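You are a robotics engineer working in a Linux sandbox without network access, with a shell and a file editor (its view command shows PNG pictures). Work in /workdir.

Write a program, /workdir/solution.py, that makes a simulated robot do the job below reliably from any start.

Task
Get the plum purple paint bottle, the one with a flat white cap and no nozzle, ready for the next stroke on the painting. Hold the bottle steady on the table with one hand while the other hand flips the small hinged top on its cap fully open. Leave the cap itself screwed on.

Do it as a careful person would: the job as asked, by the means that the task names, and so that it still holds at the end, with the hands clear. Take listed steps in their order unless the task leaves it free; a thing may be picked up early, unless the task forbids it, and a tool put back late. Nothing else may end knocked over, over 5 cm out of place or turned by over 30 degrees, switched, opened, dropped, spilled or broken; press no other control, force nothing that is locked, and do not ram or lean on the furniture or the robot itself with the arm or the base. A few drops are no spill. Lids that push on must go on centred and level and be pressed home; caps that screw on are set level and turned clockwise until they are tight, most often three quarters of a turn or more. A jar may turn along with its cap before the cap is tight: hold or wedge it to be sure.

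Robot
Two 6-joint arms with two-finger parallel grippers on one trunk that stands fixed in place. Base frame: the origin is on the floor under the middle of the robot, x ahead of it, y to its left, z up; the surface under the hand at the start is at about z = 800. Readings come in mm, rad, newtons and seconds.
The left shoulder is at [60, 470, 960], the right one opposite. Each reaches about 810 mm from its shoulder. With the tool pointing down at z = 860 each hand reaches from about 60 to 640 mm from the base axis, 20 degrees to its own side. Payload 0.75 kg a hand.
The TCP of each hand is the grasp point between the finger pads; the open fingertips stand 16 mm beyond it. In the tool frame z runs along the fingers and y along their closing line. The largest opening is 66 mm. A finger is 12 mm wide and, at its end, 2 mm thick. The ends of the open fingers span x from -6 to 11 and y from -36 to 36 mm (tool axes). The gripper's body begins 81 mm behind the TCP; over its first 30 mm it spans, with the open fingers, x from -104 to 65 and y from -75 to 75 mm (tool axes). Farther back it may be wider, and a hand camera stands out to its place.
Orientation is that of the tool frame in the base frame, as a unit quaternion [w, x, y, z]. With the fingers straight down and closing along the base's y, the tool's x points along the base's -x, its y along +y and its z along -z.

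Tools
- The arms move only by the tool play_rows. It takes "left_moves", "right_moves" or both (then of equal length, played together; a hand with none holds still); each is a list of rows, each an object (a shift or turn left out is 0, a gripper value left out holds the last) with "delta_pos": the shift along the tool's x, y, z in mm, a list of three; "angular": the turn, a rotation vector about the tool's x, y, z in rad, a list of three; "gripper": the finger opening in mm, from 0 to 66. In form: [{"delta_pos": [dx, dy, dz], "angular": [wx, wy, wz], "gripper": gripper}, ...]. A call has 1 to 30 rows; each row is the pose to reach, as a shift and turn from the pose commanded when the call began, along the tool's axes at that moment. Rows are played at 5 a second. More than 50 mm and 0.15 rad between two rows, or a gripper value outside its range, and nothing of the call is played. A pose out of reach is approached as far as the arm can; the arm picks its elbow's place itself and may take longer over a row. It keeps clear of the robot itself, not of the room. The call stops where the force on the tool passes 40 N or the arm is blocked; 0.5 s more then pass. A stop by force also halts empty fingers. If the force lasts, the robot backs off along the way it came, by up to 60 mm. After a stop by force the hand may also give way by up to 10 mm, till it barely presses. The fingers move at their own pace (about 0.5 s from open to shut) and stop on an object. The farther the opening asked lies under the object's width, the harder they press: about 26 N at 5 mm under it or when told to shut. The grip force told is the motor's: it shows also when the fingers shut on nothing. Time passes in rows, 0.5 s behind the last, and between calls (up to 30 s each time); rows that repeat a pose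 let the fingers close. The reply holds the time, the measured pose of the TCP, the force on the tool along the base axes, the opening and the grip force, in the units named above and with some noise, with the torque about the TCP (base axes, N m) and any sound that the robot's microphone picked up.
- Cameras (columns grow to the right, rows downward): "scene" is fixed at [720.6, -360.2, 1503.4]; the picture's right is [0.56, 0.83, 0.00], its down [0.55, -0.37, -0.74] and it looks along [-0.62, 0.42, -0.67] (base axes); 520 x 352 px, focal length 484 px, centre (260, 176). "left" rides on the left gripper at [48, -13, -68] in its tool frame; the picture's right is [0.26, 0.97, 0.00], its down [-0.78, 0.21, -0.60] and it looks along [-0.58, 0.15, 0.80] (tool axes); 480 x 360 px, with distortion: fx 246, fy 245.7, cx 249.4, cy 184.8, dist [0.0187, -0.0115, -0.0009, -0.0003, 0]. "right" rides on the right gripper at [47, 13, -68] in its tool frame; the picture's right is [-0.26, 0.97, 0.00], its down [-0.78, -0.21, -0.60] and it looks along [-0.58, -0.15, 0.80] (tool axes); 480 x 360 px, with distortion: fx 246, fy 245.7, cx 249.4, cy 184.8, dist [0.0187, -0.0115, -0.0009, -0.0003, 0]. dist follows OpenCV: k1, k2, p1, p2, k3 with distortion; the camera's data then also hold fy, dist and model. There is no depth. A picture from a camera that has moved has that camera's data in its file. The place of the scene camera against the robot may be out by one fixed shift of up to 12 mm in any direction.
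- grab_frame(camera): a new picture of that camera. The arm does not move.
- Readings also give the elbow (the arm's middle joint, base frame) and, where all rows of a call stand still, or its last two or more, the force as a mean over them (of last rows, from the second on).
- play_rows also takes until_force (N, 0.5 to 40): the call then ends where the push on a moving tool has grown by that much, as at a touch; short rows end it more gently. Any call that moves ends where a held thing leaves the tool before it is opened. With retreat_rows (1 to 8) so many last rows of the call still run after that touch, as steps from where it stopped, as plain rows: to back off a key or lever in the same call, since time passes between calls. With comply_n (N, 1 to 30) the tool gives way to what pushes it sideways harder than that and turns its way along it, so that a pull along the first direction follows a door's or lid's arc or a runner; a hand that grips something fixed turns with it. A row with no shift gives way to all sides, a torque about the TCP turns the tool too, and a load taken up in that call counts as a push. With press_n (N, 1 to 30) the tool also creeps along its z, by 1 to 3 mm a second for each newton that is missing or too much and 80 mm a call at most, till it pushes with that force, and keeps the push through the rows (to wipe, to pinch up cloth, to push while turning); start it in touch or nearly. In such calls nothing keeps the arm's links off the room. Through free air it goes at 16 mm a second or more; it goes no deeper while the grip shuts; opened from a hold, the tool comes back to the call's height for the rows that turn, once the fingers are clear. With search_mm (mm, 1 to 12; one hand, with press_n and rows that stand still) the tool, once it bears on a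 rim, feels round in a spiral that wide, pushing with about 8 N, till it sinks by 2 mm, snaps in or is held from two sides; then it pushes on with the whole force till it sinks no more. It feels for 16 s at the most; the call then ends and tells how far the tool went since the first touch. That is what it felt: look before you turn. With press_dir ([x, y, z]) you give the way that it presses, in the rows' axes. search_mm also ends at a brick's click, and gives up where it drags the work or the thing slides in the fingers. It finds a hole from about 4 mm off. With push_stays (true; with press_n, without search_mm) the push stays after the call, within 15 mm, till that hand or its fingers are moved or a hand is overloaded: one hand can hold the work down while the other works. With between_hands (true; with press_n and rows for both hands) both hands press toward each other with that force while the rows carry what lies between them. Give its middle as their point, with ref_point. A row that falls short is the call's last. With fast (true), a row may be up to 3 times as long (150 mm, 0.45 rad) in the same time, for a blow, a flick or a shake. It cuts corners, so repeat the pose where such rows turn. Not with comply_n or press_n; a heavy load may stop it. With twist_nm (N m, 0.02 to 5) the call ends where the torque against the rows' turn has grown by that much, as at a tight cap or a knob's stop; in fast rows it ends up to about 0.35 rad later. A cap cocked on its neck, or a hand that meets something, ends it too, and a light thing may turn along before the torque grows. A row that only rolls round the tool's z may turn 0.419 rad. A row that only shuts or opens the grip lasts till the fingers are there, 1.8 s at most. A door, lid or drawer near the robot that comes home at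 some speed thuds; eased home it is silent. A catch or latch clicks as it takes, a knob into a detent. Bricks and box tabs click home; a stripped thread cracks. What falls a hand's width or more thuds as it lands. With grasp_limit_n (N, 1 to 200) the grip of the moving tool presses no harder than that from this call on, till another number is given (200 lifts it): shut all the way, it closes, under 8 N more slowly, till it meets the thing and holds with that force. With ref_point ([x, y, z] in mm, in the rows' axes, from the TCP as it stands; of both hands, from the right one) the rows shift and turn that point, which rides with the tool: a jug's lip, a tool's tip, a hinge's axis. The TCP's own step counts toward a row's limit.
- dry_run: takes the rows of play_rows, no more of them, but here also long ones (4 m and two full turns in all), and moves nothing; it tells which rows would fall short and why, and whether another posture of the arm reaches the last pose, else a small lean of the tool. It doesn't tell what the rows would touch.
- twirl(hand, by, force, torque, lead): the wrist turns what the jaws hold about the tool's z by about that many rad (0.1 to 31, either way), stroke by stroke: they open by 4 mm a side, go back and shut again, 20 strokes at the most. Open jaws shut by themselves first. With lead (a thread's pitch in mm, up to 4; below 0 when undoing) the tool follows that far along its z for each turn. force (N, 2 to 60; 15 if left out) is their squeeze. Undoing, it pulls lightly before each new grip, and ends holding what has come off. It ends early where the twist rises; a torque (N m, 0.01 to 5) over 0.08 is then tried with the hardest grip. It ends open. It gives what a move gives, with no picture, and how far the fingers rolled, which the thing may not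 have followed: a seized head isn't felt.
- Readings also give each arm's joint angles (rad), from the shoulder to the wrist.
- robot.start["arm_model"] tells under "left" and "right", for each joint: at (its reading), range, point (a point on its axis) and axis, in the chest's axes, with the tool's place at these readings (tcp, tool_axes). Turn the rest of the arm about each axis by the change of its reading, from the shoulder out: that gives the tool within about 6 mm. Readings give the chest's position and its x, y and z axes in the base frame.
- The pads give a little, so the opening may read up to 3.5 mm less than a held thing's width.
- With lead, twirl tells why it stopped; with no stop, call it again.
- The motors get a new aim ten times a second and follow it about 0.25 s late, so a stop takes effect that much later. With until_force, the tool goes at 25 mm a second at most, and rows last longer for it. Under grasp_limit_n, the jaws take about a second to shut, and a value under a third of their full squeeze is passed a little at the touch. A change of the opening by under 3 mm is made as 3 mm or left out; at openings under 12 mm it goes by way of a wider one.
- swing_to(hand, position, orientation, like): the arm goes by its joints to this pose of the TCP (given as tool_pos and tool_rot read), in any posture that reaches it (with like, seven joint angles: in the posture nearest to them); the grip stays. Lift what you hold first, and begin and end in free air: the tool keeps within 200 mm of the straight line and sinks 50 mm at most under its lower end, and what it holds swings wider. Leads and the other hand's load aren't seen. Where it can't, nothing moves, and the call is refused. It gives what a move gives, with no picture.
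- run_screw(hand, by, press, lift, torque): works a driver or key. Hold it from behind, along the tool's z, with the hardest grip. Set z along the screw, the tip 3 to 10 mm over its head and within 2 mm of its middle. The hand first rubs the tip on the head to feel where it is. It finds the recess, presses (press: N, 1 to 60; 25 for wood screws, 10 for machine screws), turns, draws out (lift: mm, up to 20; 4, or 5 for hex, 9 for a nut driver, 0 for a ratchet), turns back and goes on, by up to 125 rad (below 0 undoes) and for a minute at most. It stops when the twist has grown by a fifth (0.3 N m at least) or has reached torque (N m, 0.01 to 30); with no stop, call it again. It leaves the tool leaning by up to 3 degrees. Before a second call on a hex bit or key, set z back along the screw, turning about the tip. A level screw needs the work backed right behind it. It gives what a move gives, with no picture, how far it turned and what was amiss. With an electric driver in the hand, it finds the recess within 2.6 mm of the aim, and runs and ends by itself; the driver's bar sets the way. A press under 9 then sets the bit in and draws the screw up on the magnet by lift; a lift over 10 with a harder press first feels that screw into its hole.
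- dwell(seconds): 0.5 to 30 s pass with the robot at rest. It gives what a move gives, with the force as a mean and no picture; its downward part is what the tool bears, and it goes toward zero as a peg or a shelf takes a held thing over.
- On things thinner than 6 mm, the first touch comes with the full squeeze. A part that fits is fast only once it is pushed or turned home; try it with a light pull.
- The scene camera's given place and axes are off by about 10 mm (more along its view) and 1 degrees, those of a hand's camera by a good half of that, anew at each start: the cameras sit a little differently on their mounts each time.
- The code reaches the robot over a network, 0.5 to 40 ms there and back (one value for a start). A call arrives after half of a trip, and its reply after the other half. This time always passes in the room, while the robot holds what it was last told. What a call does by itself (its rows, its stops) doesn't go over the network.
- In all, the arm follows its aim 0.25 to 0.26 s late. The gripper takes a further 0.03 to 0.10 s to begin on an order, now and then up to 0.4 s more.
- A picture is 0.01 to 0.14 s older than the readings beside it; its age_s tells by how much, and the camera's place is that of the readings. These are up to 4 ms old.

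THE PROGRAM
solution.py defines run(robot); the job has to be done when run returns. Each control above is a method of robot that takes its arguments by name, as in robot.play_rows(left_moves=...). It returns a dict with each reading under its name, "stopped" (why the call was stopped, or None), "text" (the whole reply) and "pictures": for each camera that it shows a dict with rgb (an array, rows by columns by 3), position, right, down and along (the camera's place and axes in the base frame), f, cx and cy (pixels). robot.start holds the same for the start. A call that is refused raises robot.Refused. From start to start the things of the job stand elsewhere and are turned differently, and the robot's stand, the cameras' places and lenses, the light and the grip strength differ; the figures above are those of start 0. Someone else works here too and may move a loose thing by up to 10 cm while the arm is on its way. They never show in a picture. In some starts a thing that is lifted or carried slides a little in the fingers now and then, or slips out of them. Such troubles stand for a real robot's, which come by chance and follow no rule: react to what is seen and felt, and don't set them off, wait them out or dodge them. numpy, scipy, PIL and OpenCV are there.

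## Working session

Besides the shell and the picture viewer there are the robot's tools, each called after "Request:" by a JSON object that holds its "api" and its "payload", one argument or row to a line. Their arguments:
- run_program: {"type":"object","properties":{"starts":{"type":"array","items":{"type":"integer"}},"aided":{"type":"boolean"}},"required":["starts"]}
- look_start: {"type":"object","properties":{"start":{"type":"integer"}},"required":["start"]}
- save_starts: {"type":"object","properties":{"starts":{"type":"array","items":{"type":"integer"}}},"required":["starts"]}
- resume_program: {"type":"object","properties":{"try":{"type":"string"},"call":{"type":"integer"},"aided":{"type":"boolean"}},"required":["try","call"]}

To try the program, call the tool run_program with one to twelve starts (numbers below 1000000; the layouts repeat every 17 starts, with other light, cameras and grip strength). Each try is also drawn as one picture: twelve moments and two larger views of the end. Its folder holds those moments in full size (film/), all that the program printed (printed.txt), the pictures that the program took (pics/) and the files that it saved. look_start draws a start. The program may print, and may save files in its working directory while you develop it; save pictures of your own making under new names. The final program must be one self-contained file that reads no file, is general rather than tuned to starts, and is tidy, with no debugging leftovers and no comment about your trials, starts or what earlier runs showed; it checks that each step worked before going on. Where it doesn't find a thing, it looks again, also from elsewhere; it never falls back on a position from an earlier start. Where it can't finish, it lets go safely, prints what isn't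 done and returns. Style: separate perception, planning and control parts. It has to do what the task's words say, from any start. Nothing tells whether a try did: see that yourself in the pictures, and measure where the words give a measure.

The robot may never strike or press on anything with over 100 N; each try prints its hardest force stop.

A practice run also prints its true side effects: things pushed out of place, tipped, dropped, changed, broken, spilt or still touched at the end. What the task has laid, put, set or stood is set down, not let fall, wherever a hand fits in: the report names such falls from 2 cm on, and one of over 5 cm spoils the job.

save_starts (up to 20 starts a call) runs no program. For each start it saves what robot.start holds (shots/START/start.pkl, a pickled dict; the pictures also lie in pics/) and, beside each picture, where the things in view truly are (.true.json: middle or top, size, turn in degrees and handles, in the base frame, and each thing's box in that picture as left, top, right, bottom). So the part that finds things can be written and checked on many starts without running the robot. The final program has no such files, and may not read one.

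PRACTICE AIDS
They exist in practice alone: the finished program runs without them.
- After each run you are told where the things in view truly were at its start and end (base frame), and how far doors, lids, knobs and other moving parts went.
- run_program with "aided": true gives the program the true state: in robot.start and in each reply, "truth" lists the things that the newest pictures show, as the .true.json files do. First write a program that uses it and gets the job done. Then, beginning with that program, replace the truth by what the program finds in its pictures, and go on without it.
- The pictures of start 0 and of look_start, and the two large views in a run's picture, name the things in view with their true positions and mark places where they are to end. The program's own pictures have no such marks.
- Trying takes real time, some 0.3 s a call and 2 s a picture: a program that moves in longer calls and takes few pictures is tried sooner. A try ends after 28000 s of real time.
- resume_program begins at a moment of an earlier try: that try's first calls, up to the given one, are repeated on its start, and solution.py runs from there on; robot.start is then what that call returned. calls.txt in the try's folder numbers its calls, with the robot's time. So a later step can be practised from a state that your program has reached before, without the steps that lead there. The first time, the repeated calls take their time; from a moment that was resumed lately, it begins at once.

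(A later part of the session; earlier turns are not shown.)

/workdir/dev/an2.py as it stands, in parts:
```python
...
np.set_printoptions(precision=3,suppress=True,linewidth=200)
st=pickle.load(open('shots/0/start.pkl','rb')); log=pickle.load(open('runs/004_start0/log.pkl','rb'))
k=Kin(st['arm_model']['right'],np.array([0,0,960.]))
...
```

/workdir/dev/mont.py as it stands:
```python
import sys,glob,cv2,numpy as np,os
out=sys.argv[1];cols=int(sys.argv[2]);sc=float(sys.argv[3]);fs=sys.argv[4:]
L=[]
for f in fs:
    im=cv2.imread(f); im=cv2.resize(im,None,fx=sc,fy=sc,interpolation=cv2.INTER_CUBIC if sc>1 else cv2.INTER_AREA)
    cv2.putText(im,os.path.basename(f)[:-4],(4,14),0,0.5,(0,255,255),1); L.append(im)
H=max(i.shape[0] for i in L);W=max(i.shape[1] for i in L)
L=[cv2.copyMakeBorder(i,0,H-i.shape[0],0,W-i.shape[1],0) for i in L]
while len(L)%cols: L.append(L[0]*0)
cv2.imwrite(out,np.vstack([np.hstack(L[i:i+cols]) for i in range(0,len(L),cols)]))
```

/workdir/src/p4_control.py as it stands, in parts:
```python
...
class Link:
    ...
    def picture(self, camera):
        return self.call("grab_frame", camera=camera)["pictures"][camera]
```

Request:
{"api": "run_program", "payload": {
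  "starts": [0,1,2,5,9,10],
  "aided": true
}}

```text
start 0: the program ran to its end; ended at 18 s after 24 calls; force stops 0; side effects: none; picture: runs/005_start0/film.png
truly, at the start (base frame, mm): plum paint bottle middle [435.0, -69.0, 880.0], turned -51.0 degrees; plum flip top middle [435.0, -69.0, 967.0], turned to -0.0 degrees (shut 0.0, open 130.0); plum bottle cap middle [435.0, -69.0, 956.0], turned -51.0 degrees
truly, at the end (base frame, mm): plum paint bottle middle [435.0, -69.0, 880.0], turned -51.0 degrees; plum flip top middle [435.0, -69.0, 967.0], turned to -0.0 degrees (shut 0.0, open 130.0); plum bottle cap middle [435.0, -69.0, 956.0], turned -51.0 degrees; canvas riser middle [726.0, 124.0, 830.0], turned -90.0 degrees; sky blue cup lid middle [631.0, 284.0, 894.0], turned -90.0 degrees; sky blue paint cup middle [631.0, 284.0, 847.0], turned -90.0 degrees; viridian cup lid middle [719.0, 282.0, 898.0], turned -50.0 degrees; viridian paint cup middle [719.0, 281.0, 849.0], turned -50.0 degrees
truly, parts that move: plum flip top turns from 0 (shut) to 130 (open) degrees: -0 at the start, -0 to -0 on the way, -0 at the end
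right 46.92611322801174 -65.16741236762681 -141.84277341263095
1 swing l [ 365.5   82.9 1046.3] err [ 1.9 -2.4 -3.7] F [9.6, -13.2, -2.4] gap 66.0 0.1 lag [ -4.  -34.4   0.    4.    1.8 -10.7   0.8]  -0.0 ([435.0, -69.0, 880.0], -51.0, 0)
2 top r [ 456.5  -72.5 1051.8] err [ 0.2 -2.8 11.7] F [2.9, 0.9, 7.7] gap 66.0 0.0 lag [ 3.  -0.7  0.  -5.3  3.6 -1.3  0.8]  -0.0 ([435.0, -69.0, 880.0], -51.0, 0)
5 hold l [380.9  52.2 904. ] err [ 0.5  3.2 -1. ] F [-7.4, 8.6, 6.9] gap 66.0 0.0 lag [ 12.5  -5.6   0.  -19.2  16.7   3.2  -6.9]  -0.0 ([435.0, -69.0, 880.0], -51.0, 0)
6 hold l [380.4  49.4 903.2] err [-0.   0.4 -1.8] F [-6.4, 8.6, 2.7] gap 66.0 0.1 lag [  7.2  -8.4   0.  -17.    4.8   9.6   0.6]  -0.0 ([435.0, -69.0, 880.0], -51.0, 0)
8 hold l [402.3  -2.1 896.7] err [-1.2 -1.2  1.7] F [-8.4, 11.0, 4.7] gap 66.0 0.0 lag [  0.9   1.3   0.  -16.4  -5.3  -4.5   6.7]  -0.0 ([435.0, -69.0, 880.0], -51.0, 0)
9 hold l [404.6  -0.6 895.1] err [1.1 0.3 0.1] F [-7.4, 7.4, 5.9] gap 66.0 0.0 lag [  1.4  -1.1   0.  -12.1  14.3 -10.3 -10.8]  -0.0 ([435.0, -69.0, 880.0], -51.0, 0)
12 swing r [ 383.5 -113.3 1058.6] err [ 2.7  1.4 -4.4] F [11.2, 10.6, -4.7] gap 66.0 0.1 lag [  2.9 -33.9   0.    2.3   2.   -9.1  -8.4]  -0.0 ([435.0, -69.0, 880.0], -51.0, 0)
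14 flip r [ 380.1 -113.  1009.8] err [-0.7  1.7  1.8] F [0.7, 2.5, 7.3] gap 66.0 0.0 lag [ 0.6 -4.5  0.   4.2  0.7 -7.3 -3.1]  -0.0 ([435.0, -69.0, 880.0], -51.0, 0)
15 flip r [ 380.7 -114.6 1006.7] err [-0.1  0.1 -1.3] F [2.1, 4.1, 5.9] gap 66.0 0.0 lag [ -4.5 -10.6   0.    1.4  -5.8   0.2   7.8]  -0.0 ([435.0, -69.0, 880.0], -51.0, 0)
16 flip r [ 381.6 -115.3 1007.5] err [ 0.8 -0.6 -0.5] F [-0.5, -0.5, -11.9] gap 66.0 0.1 lag [ -0.7 -35.    0.  -11.2  -0.1  -3.2  -0.6]  -0.0 ([435.0, -69.0, 880.0], -51.0, 0)
18 flip r [ 396.2 -104.3  995.4] err [ 2.  -0.1 -0.6] F [-8.2, -7.2, 4.6] gap 66.0 0.1 lag [  1.9 -14.9   0.   -8.3   3.7   7.1  -1.8]  -0.0 ([435.0, -69.0, 880.0], -51.0, 0)
19 flip r [ 396.5 -104.7  993.2] err [ 2.3 -0.5 -2.8] F [9.2, 8.5, -9.8] gap 66.0 0.0 lag [  9.6 -45.9   0.    5.4  15.1   5.4  -6.7]  -0.0 ([435.0, -69.0, 880.0], -51.0, 0)
20 flip r [ 395.2 -103.9  995.9] err [ 1.   0.3 -0.1] F [8.6, 8.2, -10.8] gap 66.0 0.1 lag [  8.8 -43.4   0.    6.9  10.    2.9  -7.8]  -0.0 ([435.0, -69.0, 880.0], -51.0, 0)

start 1: the program ran to its end; ended at 19 s after 24 calls; force stops 0; side effects: none; picture: runs/005_start1/film.png
truly, at the start (base frame, mm): plum paint bottle middle [529.0, -114.0, 880.0], turned 122.0 degrees; plum flip top middle [529.0, -114.0, 967.0], turned to -0.0 degrees (shut 0.0, open 130.0); plum bottle cap middle [529.0, -114.0, 956.0], turned 122.0 degrees
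truly, at the end (base frame, mm): plum paint bottle middle [529.0, -114.0, 880.0], turned 122.0 degrees; plum flip top middle [529.0, -114.0, 967.0], turned to -0.0 degrees (shut 0.0, open 130.0); plum bottle cap middle [529.0, -114.0, 956.0], turned 122.0 degrees; canvas riser middle [726.0, 124.0, 830.0], turned -90.0 degrees; long painted canvas middle [852.0, -155.0, 878.0], turned -90.0 degrees; canvas riser middle [730.0, -442.0, 830.0], turned -76.0 degrees; absorbent pad middle [888.0, -32.0, 800.0], its own corners [[587.0, 259.0, 800.0], [587.0, -323.0, 801.0], [1188.0, -323.0, 801.0], [1188.0, 259.0, 800.0]], 100% lying open; sky blue cup lid middle [631.0, 284.0, 894.0], turned -90.0 degrees; sky blue paint cup middle [631.0, 284.0, 847.0], turned -90.0 degrees; viridian cup lid middle [719.0, 282.0, 898.0], turned -50.0 degrees; viridian paint cup middle [719.0, 281.0, 849.0], turned -50.0 degrees; teal nozzle tip middle [780.0, 311.0, 990.0], turned to -0.0 degrees (shut 0.0, open 130.0); absorbent pad middle [871.0, -470.0, 800.0], its own corners [[558.0, -160.0, 800.0], [558.0, -780.0, 800.0], [1184.0, -780.0, 800.0], [1184.0, -160.0, 800.0]], 100% lying open
truly, parts that move: plum flip top turns from 0 (shut) to 130 (open) degrees: -0 at the start, -0 to -0 on the way, -0 at the end; teal nozzle tip turns from 0 (shut) to 130 (open) degrees: -0 at the start, -0 to -0 on the way, -0 at the end
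left -76.23384738351885 87.21438050108296 30.96375653207352
1 swing r [ 518.3 -282.7 1058.1] err [-2.4  1.1  8.1] F [3.1, -0.1, 5.1] gap 66.0 0.2 lag [-3.5 -1.6  0.  -2.2 10.4  1.8 -7. ]  -0.0 ([529.0, -114.0, 880.0], 122.0, 0)
2 top l [ 550.3 -118.2 1058.6] err [-3.1  0.3  3.4] F [-17.3, 18.9, -3.0] gap 66.0 0.1 lag [ -4.   -5.1   0.  -22.7   9.1  -4.9  -3.2]  -0.0 ([529.0, -114.0, 880.0], 122.0, 0)
5 hold r [ 522.  -246.3  903.2] err [-0.7 -2.5 -1.8] F [-13.9, -2.3, 5.0] gap 66.0 0.0 lag [  6.8  -1.5   0.  -15.8  16.8  -3.2  -5.4]  -0.0 ([529.0, -114.0, 880.0], 122.0, 0)
6 hold r [ 522.2 -244.3  903.8] err [-0.5 -0.5 -1.2] F [-13.0, -1.0, 3.7] gap 66.0 0.0 lag [  6.5  -8.6   0.  -12.   10.3   1.1   5.6]  -0.0 ([529.0, -114.0, 880.0], 122.0, 0)
8 hold r [ 526.6 -189.6  895.4] err [ 1.2 -0.7  0.4] F [-14.3, -4.3, 4.9] gap 66.0 0.1 lag [ 7.7 -8.4  0.  -4.3 17.5 -9.  -1.9]  -0.0 ([529.0, -114.0, 880.0], 122.0, 0)
9 hold r [ 526.8 -187.6  895.2] err [1.4 1.3 0.2] F [12.5, 1.2, -6.3] gap 66.0 0.1 lag [  3.8 -38.9   0.    6.3  13.9  -1.1  -5.1]  -0.0 ([529.0, -114.0, 880.0], 122.0, 0)
12 swing l [ 578.2  -73.4 1060. ] err [-2.  -2.1 -3. ] F [12.1, -10.0, 1.1] gap 66.0 0.0 lag [ -4.6 -19.7   0.  -15.2  -0.6   3.4   4.7]  -0.0 ([529.0, -114.0, 880.0], 122.0, 0)
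14 flip l [ 580.1  -70.6 1003. ] err [-0.1  0.7 -5. ] F [4.5, -3.3, 3.8] gap 66.0 0.0 lag [-1.2 -8.8  0.  -2.6 10.4  3.6 -4.5]  -0.0 ([529.0, -114.0, 880.0], 122.0, 0)
15 flip l [ 581.2  -70.7 1001.4] err [ 1.   0.6 -6.6] F [20.9, -13.9, -6.4] gap 66.0 0.1 lag [  3.5 -43.8   0.  -20.6  -6.   -6.7  11.3]  -0.0 ([529.0, -114.0, 880.0], 122.0, 0)
16 flip l [ 578.7  -71.2 1001.4] err [-1.5  0.1 -6.6] F [-3.0, 2.4, -4.4] gap 66.0 0.1 lag [  2.5 -41.2   0.  -31.9  -7.6   2.1  13.8]  -0.0 ([529.0, -114.0, 880.0], 122.0, 0)
18 flip l [565.6 -78.1 985.7] err [ -0.    1.9 -10.3] F [22.8, -17.9, -7.6] gap 66.0 0.1 lag [  3.8 -40.4   0.  -28.1  -6.5  -6.3  15.9]  -0.0 ([529.0, -114.0, 880.0], 122.0, 0)
19 flip l [563.6 -79.  994.4] err [-2.   1.  -1.6] F [1.1, -0.6, -5.5] gap 66.0 0.1 lag [  4.1 -32.3   0.  -42.   -3.7   0.2  12. ]  -0.0 ([529.0, -114.0, 880.0], 122.0, 0)
20 flip l [565.5 -79.  998.3] err [-0.1  1.   2.3] F [-17.8, 16.3, 2.9] gap 66.0 0.1 lag [  4.1   0.7   0.  -41.9 -17.3  -8.8  25.2]  -0.0 ([529.0, -114.0, 880.0], 122.0, 0)

start 2: the program ran to its end; ended at 20 s after 24 calls; force stops 0; side effects: none; picture: runs/005_start2/film.png
truly, at the start (base frame, mm): plum paint bottle middle [378.0, -60.0, 880.0], turned 100.0 degrees; plum flip top middle [378.0, -60.0, 967.0], turned to -0.0 degrees (shut 0.0, open 130.0); plum bottle cap middle [378.0, -60.0, 956.0], turned 100.0 degrees
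truly, at the end (base frame, mm): plum paint bottle middle [378.0, -60.0, 880.0], turned 100.0 degrees; plum flip top middle [378.0, -60.0, 967.0], turned to -0.0 degrees (shut 0.0, open 130.0); plum bottle cap middle [378.0, -60.0, 956.0], turned 100.0 degrees; canvas riser middle [726.0, 174.0, 830.0], turned -90.0 degrees; long painted canvas middle [852.0, -105.0, 878.0], turned -90.0 degrees; sky blue paint cup middle [631.0, 334.0, 847.0], turned -90.0 degrees
truly, parts that move: plum flip top turns from 0 (shut) to 130 (open) degrees: -0 at the start, -0 to -0 on the way, -0 at the end
left -119.04419304463174 72.21122196026255 10.007979801441337
1 swing r [ 326.9 -221.  1051. ] err [0.8 0.9 1. ] F [11.9, 5.1, -0.9] gap 66.0 0.1 lag [ -4.2 -21.7   0.   -3.1  -5.7  -6.    9.4]  -0.0 ([378.0, -60.0, 880.0], 100.0, 0)
2 top l [ 396.8  -63.2 1052.9] err [-2.3  0.6 12.7] F [1.5, -3.3, 6.7] gap 66.0 0.0 lag [ -3.   -4.7   0.    2.5   2.3 -10.5   0.4]  -0.0 ([378.0, -60.0, 880.0], 100.0, 0)
5 hold r [ 338.7 -183.9  907.9] err [ 0.4 -0.1  2.9] F [-7.5, -4.5, 6.8] gap 66.0 0.0 lag [  5.8   2.1   0.  -10.8  10.3  -7.3  -2.3]  -0.0 ([378.0, -60.0, 880.0], 100.0, 0)
6 hold r [ 338.  -182.8  906.5] err [-0.3  1.   1.5] F [2.1, 0.3, 5.4] gap 66.0 0.1 lag [ 1.5 -2.3  0.   0.4  0.1 -0.4  6.6]  -0.0 ([378.0, -60.0, 880.0], 100.0, 0)
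8 hold r [ 355.3 -132.3  893.8] err [ 0.2 -0.9 -1.2] F [-7.2, -6.8, 5.6] gap 66.0 0.1 lag [  3.8  -3.7   0.  -13.8   2.8   8.1   9.3]  -0.0 ([378.0, -60.0, 880.0], 100.0, 0)
9 hold r [ 354.5 -130.6  895.2] err [-0.6  0.8  0.2] F [-1.5, -2.9, -10.8] gap 66.0 0.1 lag [ -0.1 -34.6   0.  -11.7  -3.    0.    4.2]  -0.0 ([378.0, -60.0, 880.0], 100.0, 0)
12 swing l [ 444.   -40.3 1066.9] err [-1.8 -0.6  3.9] F [-28.5, 18.5, -1.7] gap 66.0 0.0 lag [ -2.6  -9.3   0.   -7.7  14.    2.9 -11.9]  -0.0 ([378.0, -60.0, 880.0], 100.0, 0)
14 flip l [ 445.4  -39.  1006.7] err [-0.4  0.7 -1.3] F [3.4, -4.4, 4.7] gap 66.0 0.0 lag [ -2.4   1.8   0.  -10.4  13.    9.6  -2.8]  -0.0 ([378.0, -60.0, 880.0], 100.0, 0)
15 flip l [ 445.6  -38.8 1003.3] err [-0.2  0.9 -4.7] F [10.4, -6.7, 3.0] gap 66.0 0.1 lag [ -1.8  -8.    0.  -12.4  12.9   2.7   1.2]  -0.0 ([378.0, -60.0, 880.0], 100.0, 0)
16 flip l [ 447.2  -39.9 1005.2] err [ 1.4 -0.2 -2.8] F [-0.2, 1.4, -4.4] gap 66.0 0.1 lag [  4.  -45.    0.   -7.9   7.1  -6.3  -3.7]  -0.0 ([378.0, -60.0, 880.0], 100.0, 0)
18 flip l [431.4 -44.3 988.8] err [ 2.4 -1.6 -7.2] F [26.9, -19.6, -5.7] gap 66.0 0.0 lag [  2.7 -56.7   0.    5.6  12.8   0.7  -5.3]  -0.0 ([378.0, -60.0, 880.0], 100.0, 0)
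19 flip l [428.5 -42.6 991.6] err [-0.5  0.1 -4.4] F [19.9, -14.8, -6.6] gap 66.0 0.2 lag [  2.6 -54.8   0.   -3.3   9.9   6.2   0.3]  -0.0 ([378.0, -60.0, 880.0], 100.0, 0)
20 flip l [427.9 -42.2 995.3] err [-1.1  0.5 -0.7] F [6.2, -3.2, -6.7] gap 66.0 0.0 lag [  2.6 -50.5   0.  -17.7  10.7   4.6  -0.8]  -0.0 ([378.0, -60.0, 880.0], 100.0, 0)

start 5: the program ran to its end; ended at 18 s after 24 calls; force stops 0; side effects: none; picture: runs/005_start5/film.png
truly, at the start (base frame, mm): plum paint bottle middle [459.0, 74.0, 880.0], turned -23.0 degrees; plum flip top middle [459.0, 74.0, 967.0], turned to -0.0 degrees (shut 0.0, open 130.0); plum bottle cap middle [459.0, 74.0, 956.0], turned -23.0 degrees; sky blue cup lid middle [631.0, 384.0, 894.0], turned -90.0 degrees
truly, at the end (base frame, mm): plum paint bottle middle [459.0, 74.0, 880.0], turned -23.0 degrees; plum flip top middle [459.0, 74.0, 967.0], turned to -0.0 degrees (shut 0.0, open 130.0); plum bottle cap middle [459.0, 74.0, 956.0], turned -23.0 degrees; canvas riser middle [726.0, 224.0, 830.0], turned -90.0 degrees; sky blue cup lid middle [631.0, 384.0, 894.0], turned -90.0 degrees; sky blue paint cup middle [631.0, 384.0, 847.0], turned -90.0 degrees; viridian cup lid middle [719.0, 382.0, 898.0], turned -50.0 degrees; viridian paint cup middle [719.0, 381.0, 849.0], turned -50.0 degrees; aqua cup lid middle [673.0, 463.0, 886.0], turned 10.0 degrees; aqua paint cup middle [673.0, 463.0, 843.0], turned 10.0 degrees; long painted canvas middle [852.0, -55.0, 878.0], turned -90.0 degrees
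truly, parts that move: plum flip top turns from 0 (shut) to 130 (open) degrees: -0 at the start, -0 to -0 on the way, -0 at the end; teal nozzle tip turns from 0 (shut) to 130 (open) degrees: -0 at the start, -0 to -0 on the way, -0 at the end
right 63.75346725297102 -44.78373613204967 -113.62937773065683
1 swing l [ 338.4  192.  1051. ] err [ 0.1 -1.8  1. ] F [8.1, -10.7, 1.8] gap 65.9 0.0 lag [ -3.  -23.6   0.    1.2   0.   -6.6  -1.4]  -0.0 ([459.0, 74.0, 880.0], -23.0, 0)
2 top r [ 482.2   82.3 1047.9] err [-3.8 -1.4  5.4] F [-18.0, -22.9, -7.0] gap 65.9 0.0 lag [ -4.3  -3.1   0.  -21.1   5.7  -2.9  -0. ]  -0.0 ([459.0, 74.0, 880.0], -23.0, 0)
5 hold l [366.7 167.5 910.8] err [-0.   1.9  5.8] F [-7.1, 6.0, 5.9] gap 65.9 0.1 lag [  0.4  18.1   0.  -17.9   3.4 -21.3   0.4]  -0.0 ([459.0, 74.0, 880.0], -23.0, 0)
6 hold l [368.  166.1 908.3] err [1.3 0.5 3.3] F [-4.4, 7.0, 7.7] gap 65.9 0.1 lag [  4.1  10.5   0.  -14.3  -0.9 -17.    1.5]  -0.0 ([459.0, 74.0, 880.0], -23.0, 0)
8 hold l [404.2 126.5 892.9] err [-1.6 -0.3 -2.1] F [-6.5, 9.5, 4.4] gap 65.9 0.0 lag [ -0.2   8.5   0.  -15.3  -6.2  -6.8   0.6]  -0.0 ([459.0, 74.0, 880.0], -23.0, 0)
9 hold l [406.4 126.5 894.7] err [ 0.6 -0.3 -0.3] F [-6.6, 5.4, 7.2] gap 65.9 0.1 lag [ -0.6   5.3   0.  -12.    2.2 -16.4   0.8]  -0.0 ([459.0, 74.0, 880.0], -23.0, 0)
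12 swing r [ 434.1   11.7 1050.3] err [  2.2   3.4 -12.7] F [12.1, 15.4, -5.1] gap 65.9 0.1 lag [ -3.6 -47.5   0.    2.3 -10.6  -6.1   4. ]  -0.0 ([459.0, 74.0, 880.0], -23.0, 0)
14 flip r [ 432.8   10.  1010.6] err [0.9 1.7 2.6] F [2.4, 3.6, 6.4] gap 65.9 0.1 lag [ -4.8  -3.7   0.   10.7   5.1 -20.6  -5. ]  -0.0 ([459.0, 74.0, 880.0], -23.0, 0)
15 flip r [ 432.6    8.2 1008.5] err [ 0.7 -0.1  0.5] F [1.8, 3.1, 6.2] gap 65.9 0.0 lag [ -2.4  -5.4   0.    7.9   5.5 -13.   -1.6]  -0.0 ([459.0, 74.0, 880.0], -23.0, 0)
16 flip r [ 429.4    9.7 1007.4] err [-2.5  1.4 -0.6] F [10.4, 10.4, -5.5] gap 65.9 0.1 lag [ -3.7 -39.3   0.    3.3  -9.   -8.9   4.5]  -0.0 ([459.0, 74.0, 880.0], -23.0, 0)
18 flip r [439.4  22.4 995.8] err [ 0.7 -1.5 -0.2] F [-10.4, -12.9, 2.9] gap 65.9 0.1 lag [  4.8   0.1   0.  -15.3   5.   -0.2  -2.8]  -0.0 ([459.0, 74.0, 880.0], -23.0, 0)
19 flip r [438.9  24.  996.5] err [0.2 0.1 0.5] F [-10.5, -12.6, 4.9] gap 65.9 0.1 lag [  4.7  -4.9   0.  -12.3   3.9  -5.3  -5.2]  -0.0 ([459.0, 74.0, 880.0], -23.0, 0)
20 flip r [439.2  23.9 994.6] err [ 0.5  0.  -1.4] F [8.2, 9.7, -6.5] gap 65.9 0.1 lag [  4.7 -40.1   0.    8.5   7.7   0.3  -7. ]  -0.0 ([459.0, 74.0, 880.0], -23.0, 0)

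start 9: the program ran to its end; ended at 18 s after 24 calls; force stops 0; side effects: none; picture: runs/005_start9/film.png
truly, at the start (base frame, mm): plum paint bottle middle [561.0, 20.0, 880.0], turned -129.0 degrees; plum flip top middle [561.0, 20.0, 967.0], turned to -0.0 degrees (shut 0.0, open 130.0); plum bottle cap middle [561.0, 20.0, 956.0], turned -129.0 degrees
truly, at the end (base frame, mm): plum paint bottle middle [561.0, 20.0, 880.0], turned -129.0 degrees; plum flip top middle [561.0, 20.0, 967.0], turned to -0.0 degrees (shut 0.0, open 130.0); plum bottle cap middle [561.0, 20.0, 956.0], turned -129.0 degrees; sky blue cup lid middle [681.0, 284.0, 894.0], turned -90.0 degrees; canvas riser middle [776.0, 124.0, 830.0], turned -90.0 degrees; sky blue paint cup middle [681.0, 284.0, 847.0], turned -90.0 degrees; viridian paint cup middle [770.0, 281.0, 849.0], turned -50.0 degrees; long painted canvas middle [902.0, -155.0, 878.0], turned -90.0 degrees; teal nozzle tip middle [830.0, 311.0, 990.0], turned to -0.0 degrees (shut 0.0, open 130.0); teal nozzle cap middle [834.0, 322.0, 972.0], turned 158.0 degrees; absorbent pad middle [937.0, -32.0, 800.0], its own corners [[637.0, 259.0, 800.0], [637.0, -323.0, 801.0], [1238.0, -323.0, 801.0], [1238.0, 259.0, 800.0]], 100% lying open; teal squeeze bottle middle [834.0, 322.0, 879.0], turned 158.0 degrees; blue nozzle tip middle [897.0, 293.0, 980.0], turned -90.0 degrees; blue nozzle cap middle [897.0, 293.0, 962.0], turned -90.0 degrees
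truly, parts that move: plum flip top turns from 0 (shut) to 130 (open) degrees: -0 at the start, -0 to -0 on the way, -0 at the end; teal nozzle tip turns from 0 (shut) to 130 (open) degrees: -0 at the start, -0 to -0 on the way, -0 at the end
left -51.929195488485526 64.35366187282676 141.84277341263095
1 swing r [ 490.2 -131.4 1042.6] err [ 2.8  1.9 -7.4] F [15.6, 9.4, -4.5] gap 66.0 0.0 lag [ -2.6 -40.1   0.    4.2   8.3  -7.3  -4.8]  -0.0 ([561.0, 20.0, 880.0], -129.0, 0)
2 top l [ 585.8   16.8 1048.8] err [-3.5  0.8  6.3] F [-17.3, 14.1, -3.9] gap 66.0 0.0 lag [ -2.   -1.7   0.  -22.6  -1.8   0.9   9.3]  -0.0 ([561.0, 20.0, 880.0], -129.0, 0)
5 hold r [504.4 -98.3 905.9] err [-0.3 -1.1  0.9] F [-11.6, -6.4, 5.6] gap 66.0 0.0 lag [  6.3  -2.6   0.  -14.5   9.5  -3.6  -4.1]  -0.0 ([561.0, 20.0, 880.0], -129.0, 0)
6 hold r [505.4 -97.6 904.9] err [ 0.7 -0.4 -0.1] F [-10.0, -7.8, 4.6] gap 66.0 0.0 lag [  4.4  -3.5   0.  -13.9   1.    4.9  -1.5]  -0.0 ([561.0, 20.0, 880.0], -129.0, 0)
8 hold r [526.2 -49.4 890.4] err [-2.3 -1.8 -4.6] F [-13.9, -9.2, 3.8] gap 66.0 0.0 lag [  4.7  -3.8   0.  -24.8  -4.4   7.2  11.6]  -0.0 ([561.0, 20.0, 880.0], -129.0, 0)
9 hold r [528.  -47.4 892. ] err [-0.5  0.2 -3. ] F [-14.7, -9.9, 4.4] gap 66.0 0.0 lag [  4.   -7.5   0.  -17.2   5.3   3.8   2.7]  -0.0 ([561.0, 20.0, 880.0], -129.0, 0)
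12 swing l [ 509.1   62.8 1051.7] err [  2.   -3.2 -11.3] F [14.7, -11.7, -4.2] gap 66.0 0.1 lag [ -1.3 -43.1   0.    4.3  12.3 -12.  -18. ]  -0.0 ([561.0, 20.0, 880.0], -129.0, 0)
14 flip l [ 508.4   67.1 1011.1] err [1.3 1.1 3.1] F [2.4, -2.6, 5.3] gap 66.0 0.1 lag [ -0.3  -0.2   0.    3.2   5.6 -12.5  -6.5]  -0.0 ([561.0, 20.0, 880.0], -129.0, 0)
15 flip l [ 506.3   65.9 1007.9] err [-0.8 -0.1 -0.1] F [-2.4, 0.4, 4.8] gap 66.0 0.1 lag [ 0.9 -2.7  0.  -1.3 -3.7 -5.   4.2]  -0.0 ([561.0, 20.0, 880.0], -129.0, 0)
16 flip l [ 506.8   66.  1005.6] err [-0.3  0.  -2.4] F [-12.4, 8.5, 1.4] gap 66.0 0.2 lag [ -1.8  -4.3   0.  -12.9   4.7   4.3  -6.5]  -0.0 ([561.0, 20.0, 880.0], -129.0, 0)
18 flip l [520.   56.1 995.1] err [-0.5  0.6 -0.9] F [-11.8, 9.9, 2.8] gap 66.0 0.1 lag [ -0.1   1.3   0.  -17.   -2.9  -4.6  -4.3]  -0.0 ([561.0, 20.0, 880.0], -129.0, 0)
19 flip l [519.6  54.3 995.7] err [-0.9 -1.2 -0.3] F [-11.4, 7.4, 3.7] gap 66.0 0.0 lag [ -4.4  -1.2   0.  -13.9  -1.2 -11.9  -2.5]  -0.0 ([561.0, 20.0, 880.0], -129.0, 0)
20 flip l [519.8  54.2 996. ] err [-0.7 -1.3  0. ] F [-12.2, 7.9, 4.9] gap 66.0 0.1 lag [ -4.5  -1.6   0.  -13.   -2.3 -11.2  -2.3]  -0.0 ([561.0, 20.0, 880.0], -129.0, 0)

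start 10: the program ran to its end; ended at 19 s after 24 calls; force stops 0; side effects: none; picture: runs/005_start10/film.png
truly, at the start (base frame, mm): plum paint bottle middle [436.0, -73.0, 880.0], turned 33.0 degrees; plum flip top middle [436.0, -73.0, 967.0], turned to -0.0 degrees (shut 0.0, open 130.0); plum bottle cap middle [436.0, -73.0, 956.0], turned 33.0 degrees
truly, at the end (base frame, mm): plum paint bottle middle [436.0, -73.0, 880.0], turned 33.0 degrees; plum flip top middle [436.0, -73.0, 967.0], turned to -0.0 degrees (shut 0.0, open 130.0); plum bottle cap middle [436.0, -73.0, 956.0], turned 33.0 degrees; canvas riser middle [726.0, 224.0, 830.0], turned -90.0 degrees; long painted canvas middle [852.0, -55.0, 878.0], turned -90.0 degrees; canvas riser middle [730.0, -342.0, 830.0], turned -76.0 degrees; sky blue paint cup middle [631.0, 384.0, 847.0], turned -90.0 degrees; absorbent pad middle [888.0, 68.0, 800.0], its own corners [[587.0, 359.0, 800.0], [587.0, -223.0, 801.0], [1188.0, -223.0, 801.0], [1188.0, 359.0, 800.0]], 100% lying open
truly, parts that move: plum flip top turns from 0 (shut) to 130 (open) degrees: -0 at the start, -0 to -0 on the way, -0 at the end
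right 81.55576260724958 -105.2872889171311 -56.309932474020215
1 swing l [ 478.3   91.  1058.9] err [-2.5  0.   8.9] F [2.5, -1.2, 5.5] gap 66.0 0.1 lag [-2.6 -7.   0.   6.1 14.  -6.8 -6. ]  -0.0 ([436.0, -73.0, 880.0], 33.0, 0)
2 top r [ 457.4  -76.1 1052.4] err [-0.  -2.2 12.2] F [3.2, 2.1, 8.3] gap 66.0 0.1 lag [ 2.6 -1.7  0.  -1.5  1.3 -4.9  5. ]  -0.0 ([436.0, -73.0, 880.0], 33.0, 0)
5 hold l [470.5  50.8 902.7] err [ 0.2 -1.6 -2.3] F [-13.1, 8.3, 4.1] gap 66.0 0.0 lag [ -1.2  -4.7   0.  -13.7   7.6   5.7  -4.9]  -0.0 ([436.0, -73.0, 880.0], 33.0, 0)
6 hold l [470.   51.7 903. ] err [-0.3 -0.7 -2. ] F [-18.6, 9.2, 4.5] gap 66.0 0.0 lag [ -4.3 -11.2   0.   -7.1   6.8   6.2  -3.2]  -0.0 ([436.0, -73.0, 880.0], 33.0, 0)
8 hold l [455.7  -0.2 892.8] err [-0.1  0.5 -2.2] F [-17.6, 12.6, 5.2] gap 66.0 0.1 lag [  1.2  -7.7   0.  -10.4  13.8  -1.2  -1.9]  -0.0 ([436.0, -73.0, 880.0], 33.0, 0)
9 hold l [456.1  -0.6 892. ] err [ 0.3  0.1 -3. ] F [17.1, -10.1, -6.2] gap 66.0 0.1 lag [  0.6 -41.8   0.    1.2  12.5   3.   -0.7]  -0.0 ([436.0, -73.0, 880.0], 33.0, 0)
12 swing r [ 469.9 -134.3 1073.4] err [-0.8  1.3 10.4] F [2.6, 3.0, 5.6] gap 66.0 0.1 lag [-4.4 -3.7  0.   0.2 -3.  -8.7  1.2]  -0.0 ([436.0, -73.0, 880.0], 33.0, 0)
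14 flip r [ 470.3 -135.2 1009.1] err [-0.4  0.4  1.1] F [3.7, 2.2, 6.0] gap 66.0 0.0 lag [-3.8 -4.   0.   1.3  2.7 -6.7 -0.7]  -0.0 ([436.0, -73.0, 880.0], 33.0, 0)
15 flip r [ 472.2 -135.9 1005.4] err [ 1.5 -0.3 -2.6] F [5.2, 1.2, 2.7] gap 66.0 0.1 lag [-3.  -6.7  0.   0.8  4.5 -1.7 -0. ]  -0.0 ([436.0, -73.0, 880.0], 33.0, 0)
16 flip r [ 471.  -136.9 1006.8] err [ 0.3 -1.3 -1.2] F [5.4, 3.1, -5.3] gap 66.0 0.1 lag [ -0.3 -40.3   0.   -1.5   2.8  -4.   -0.9]  -0.0 ([436.0, -73.0, 880.0], 33.0, 0)
18 flip r [ 461.7 -121.6  994.6] err [ 0.4 -0.2 -1.4] F [3.4, 2.1, 5.2] gap 66.0 0.1 lag [ 3.1 -4.3  0.   0.6  6.2  1.4  0.3]  -0.0 ([436.0, -73.0, 880.0], 33.0, 0)
19 flip r [ 460.7 -121.   993.9] err [-0.6  0.4 -2.1] F [0.1, -0.3, 3.9] gap 66.0 0.0 lag [  1.2  -5.2   0.   -1.9   3.6 -10.9  -0.2]  -0.0 ([436.0, -73.0, 880.0], 33.0, 0)
20 flip r [ 461.1 -122.6  995.6] err [-0.2 -1.2 -0.4] F [-2.3, 1.3, -8.2] gap 66.0 0.1 lag [ -0.8 -38.5   0.  -14.7   5.1  -6.1  -6.8]  -0.0 ([436.0, -73.0, 880.0], 33.0, 0)
```

```bash
cd /workdir; F=""; for s in 0 1 2 5 9 10; do P=runs/005_start$s/pics; F="$F $(ls $P/003_*.png $P/010_*.png $P/017_*.png $P/021_*.png)"; done; python3 dev/mont.py dev/m.png 4 0.9 $F
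```

```text
ls: cannot access 'runs/005_start0/pics/003_*.png': No such file or directory
ls: cannot access 'runs/005_start0/pics/010_*.png': No such file or directory
ls: cannot access 'runs/005_start0/pics/017_*.png': No such file or directory
ls: cannot access 'runs/005_start0/pics/021_*.png': No such file or directory
ls: cannot access 'runs/005_start1/pics/003_*.png': No such file or directory
ls: cannot access 'runs/005_start1/pics/010_*.png': No such file or directory
ls: cannot access 'runs/005_start1/pics/017_*.png': No such file or directory
ls: cannot access 'runs/005_start1/pics/021_*.png': No such file or directory
ls: cannot access 'runs/005_start2/pics/003_*.png': No such file or directory
ls: cannot access 'runs/005_start2/pics/010_*.png': No such file or directory
ls: cannot access 'runs/005_start2/pics/017_*.png': No such file or directory
ls: cannot access 'runs/005_start2/pics/021_*.png': No such file or directory
ls: cannot access 'runs/005_start5/pics/003_*.png': No such file or directory
ls: cannot access 'runs/005_start5/pics/010_*.png': No such file or directory
ls: cannot access 'runs/005_start5/pics/017_*.png': No such file or directory
ls: cannot access 'runs/005_start5/pics/021_*.png': No such file or directory
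ls: cannot access 'runs/005_start9/pics/003_*.png': No such file or directory
ls: cannot access 'runs/005_start9/pics/010_*.png': No such file or directory
ls: cannot access 'runs/005_start9/pics/017_*.png': No such file or directory
ls: cannot access 'runs/005_start9/pics/021_*.png': No such file or directory
ls: cannot access 'runs/005_start10/pics/003_*.png': No such file or directory
ls: cannot access 'runs/005_start10/pics/010_*.png': No such file or directory
ls: cannot access 'runs/005_start10/pics/017_*.png': No such file or directory
ls: cannot access 'runs/005_start10/pics/021_*.png': No such file or directory
Traceback (most recent call last):
  File "/workdir/dev/mont.py", line 7, in <module>
    H=max(i.shape[0] for i in L);W=max(i.shape[1] for i in L)
ValueError: max() iterable argument is empty
```

View /workdir/dev/m.png

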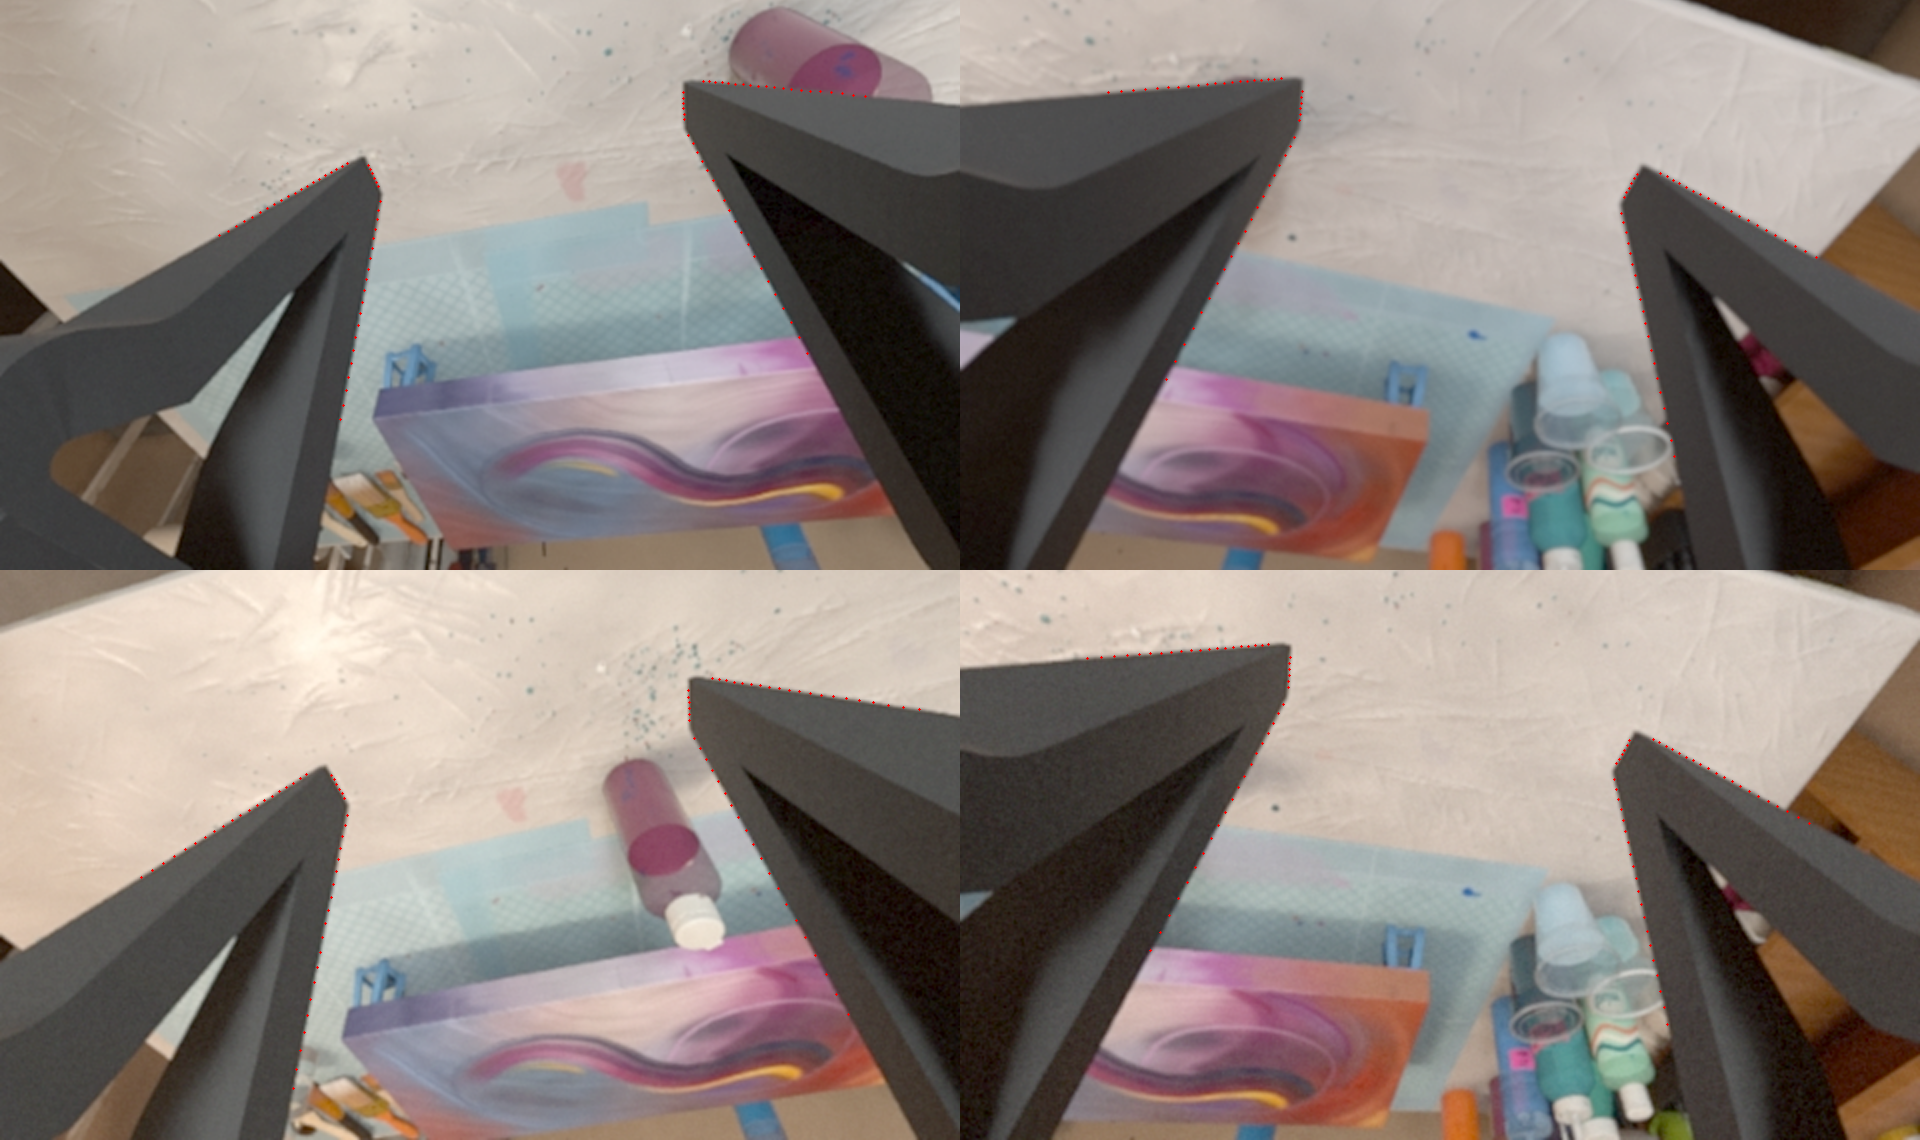

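```bash
cd /workdir; ls runs/005_start0 runs/005_start0/pics runs/005_start1/pics; cat > dev/lm.py <<'E'
"""montage from logs: lm.py cols scale calls(comma or all) rundirs..."""
import sys,cv2,numpy as np,pickle,os
cols=int(sys.argv[1]);sc=float(sys.argv[2]);calls=sys.argv[3]
L=[]
for d in sys.argv[4:]:
    st,log=pickle.load(open(d+'/log.pkl','rb'))
    for i,(n,a,r) in enumerate(log,1):
        if n=='grab_frame' and (calls=='all' or calls==a['camera'] or (calls=='hand' and a['camera']!='scene') or str(i) in calls.split(',')):
            im=cv2.resize(np.ascontiguousarray(r['pictures'][a['camera']]['rgb'][...,::-1]),None,fx=sc,fy=sc,interpolation=cv2.INTER_CUBIC if sc>1 else cv2.INTER_AREA)
            cv2.putText(im,f"{d.split('start')[-1]} #{i} {a['camera']}",(4,14),0,0.5,(0,255,255),1); L.append(im)
H=max(i.shape[0] for i in L);W=max(i.shape[1] for i in L)
L=[cv2.copyMakeBorder(i,0,H-i.shape[0],0,W-i.shape[1],0) for i in L]
while len(L)%cols: L.append(L[0]*0)
cv2.imwrite('dev/m.png',np.vstack([np.hstack(L[i:i+cols]) for i in range(0,len(L),cols)]))
E
python3 dev/lm.py 4 0.85 3,10,17,21 runs/005_start{0,1,2,5,9,10}
```

```text
runs/005_start0:
calls.txt
film
film.png
log.pkl
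pics
printed.txt
solution.py

runs/005_start0/pics:
000_left.json
000_left.png
000_right.json
000_right.png
000_scene.json
000_scene.png
004_right.json
004_right.png
005_scene.json
005_scene.png
008_left.json
008_left.png
011_left.json
011_left.png
012_right.json
012_right.png
015_right.json
015_right.png
019_right.json
019_right.png
023_right.json
023_right.png
024_scene.json
024_scene.png
026_right.json
026_right.png

runs/005_start1/pics:
000_left.json
000_left.png
000_right.json
000_right.png
000_scene.json
000_scene.png
004_left.json
004_left.png
005_scene.json
005_scene.png
008_right.json
008_right.png
011_right.json
011_right.png
012_left.json
012_left.png
015_left.json
015_left.png
019_left.json
019_left.png
024_left.json
024_left.png
025_scene.json
025_scene.png
027_left.json
027_left.png
```

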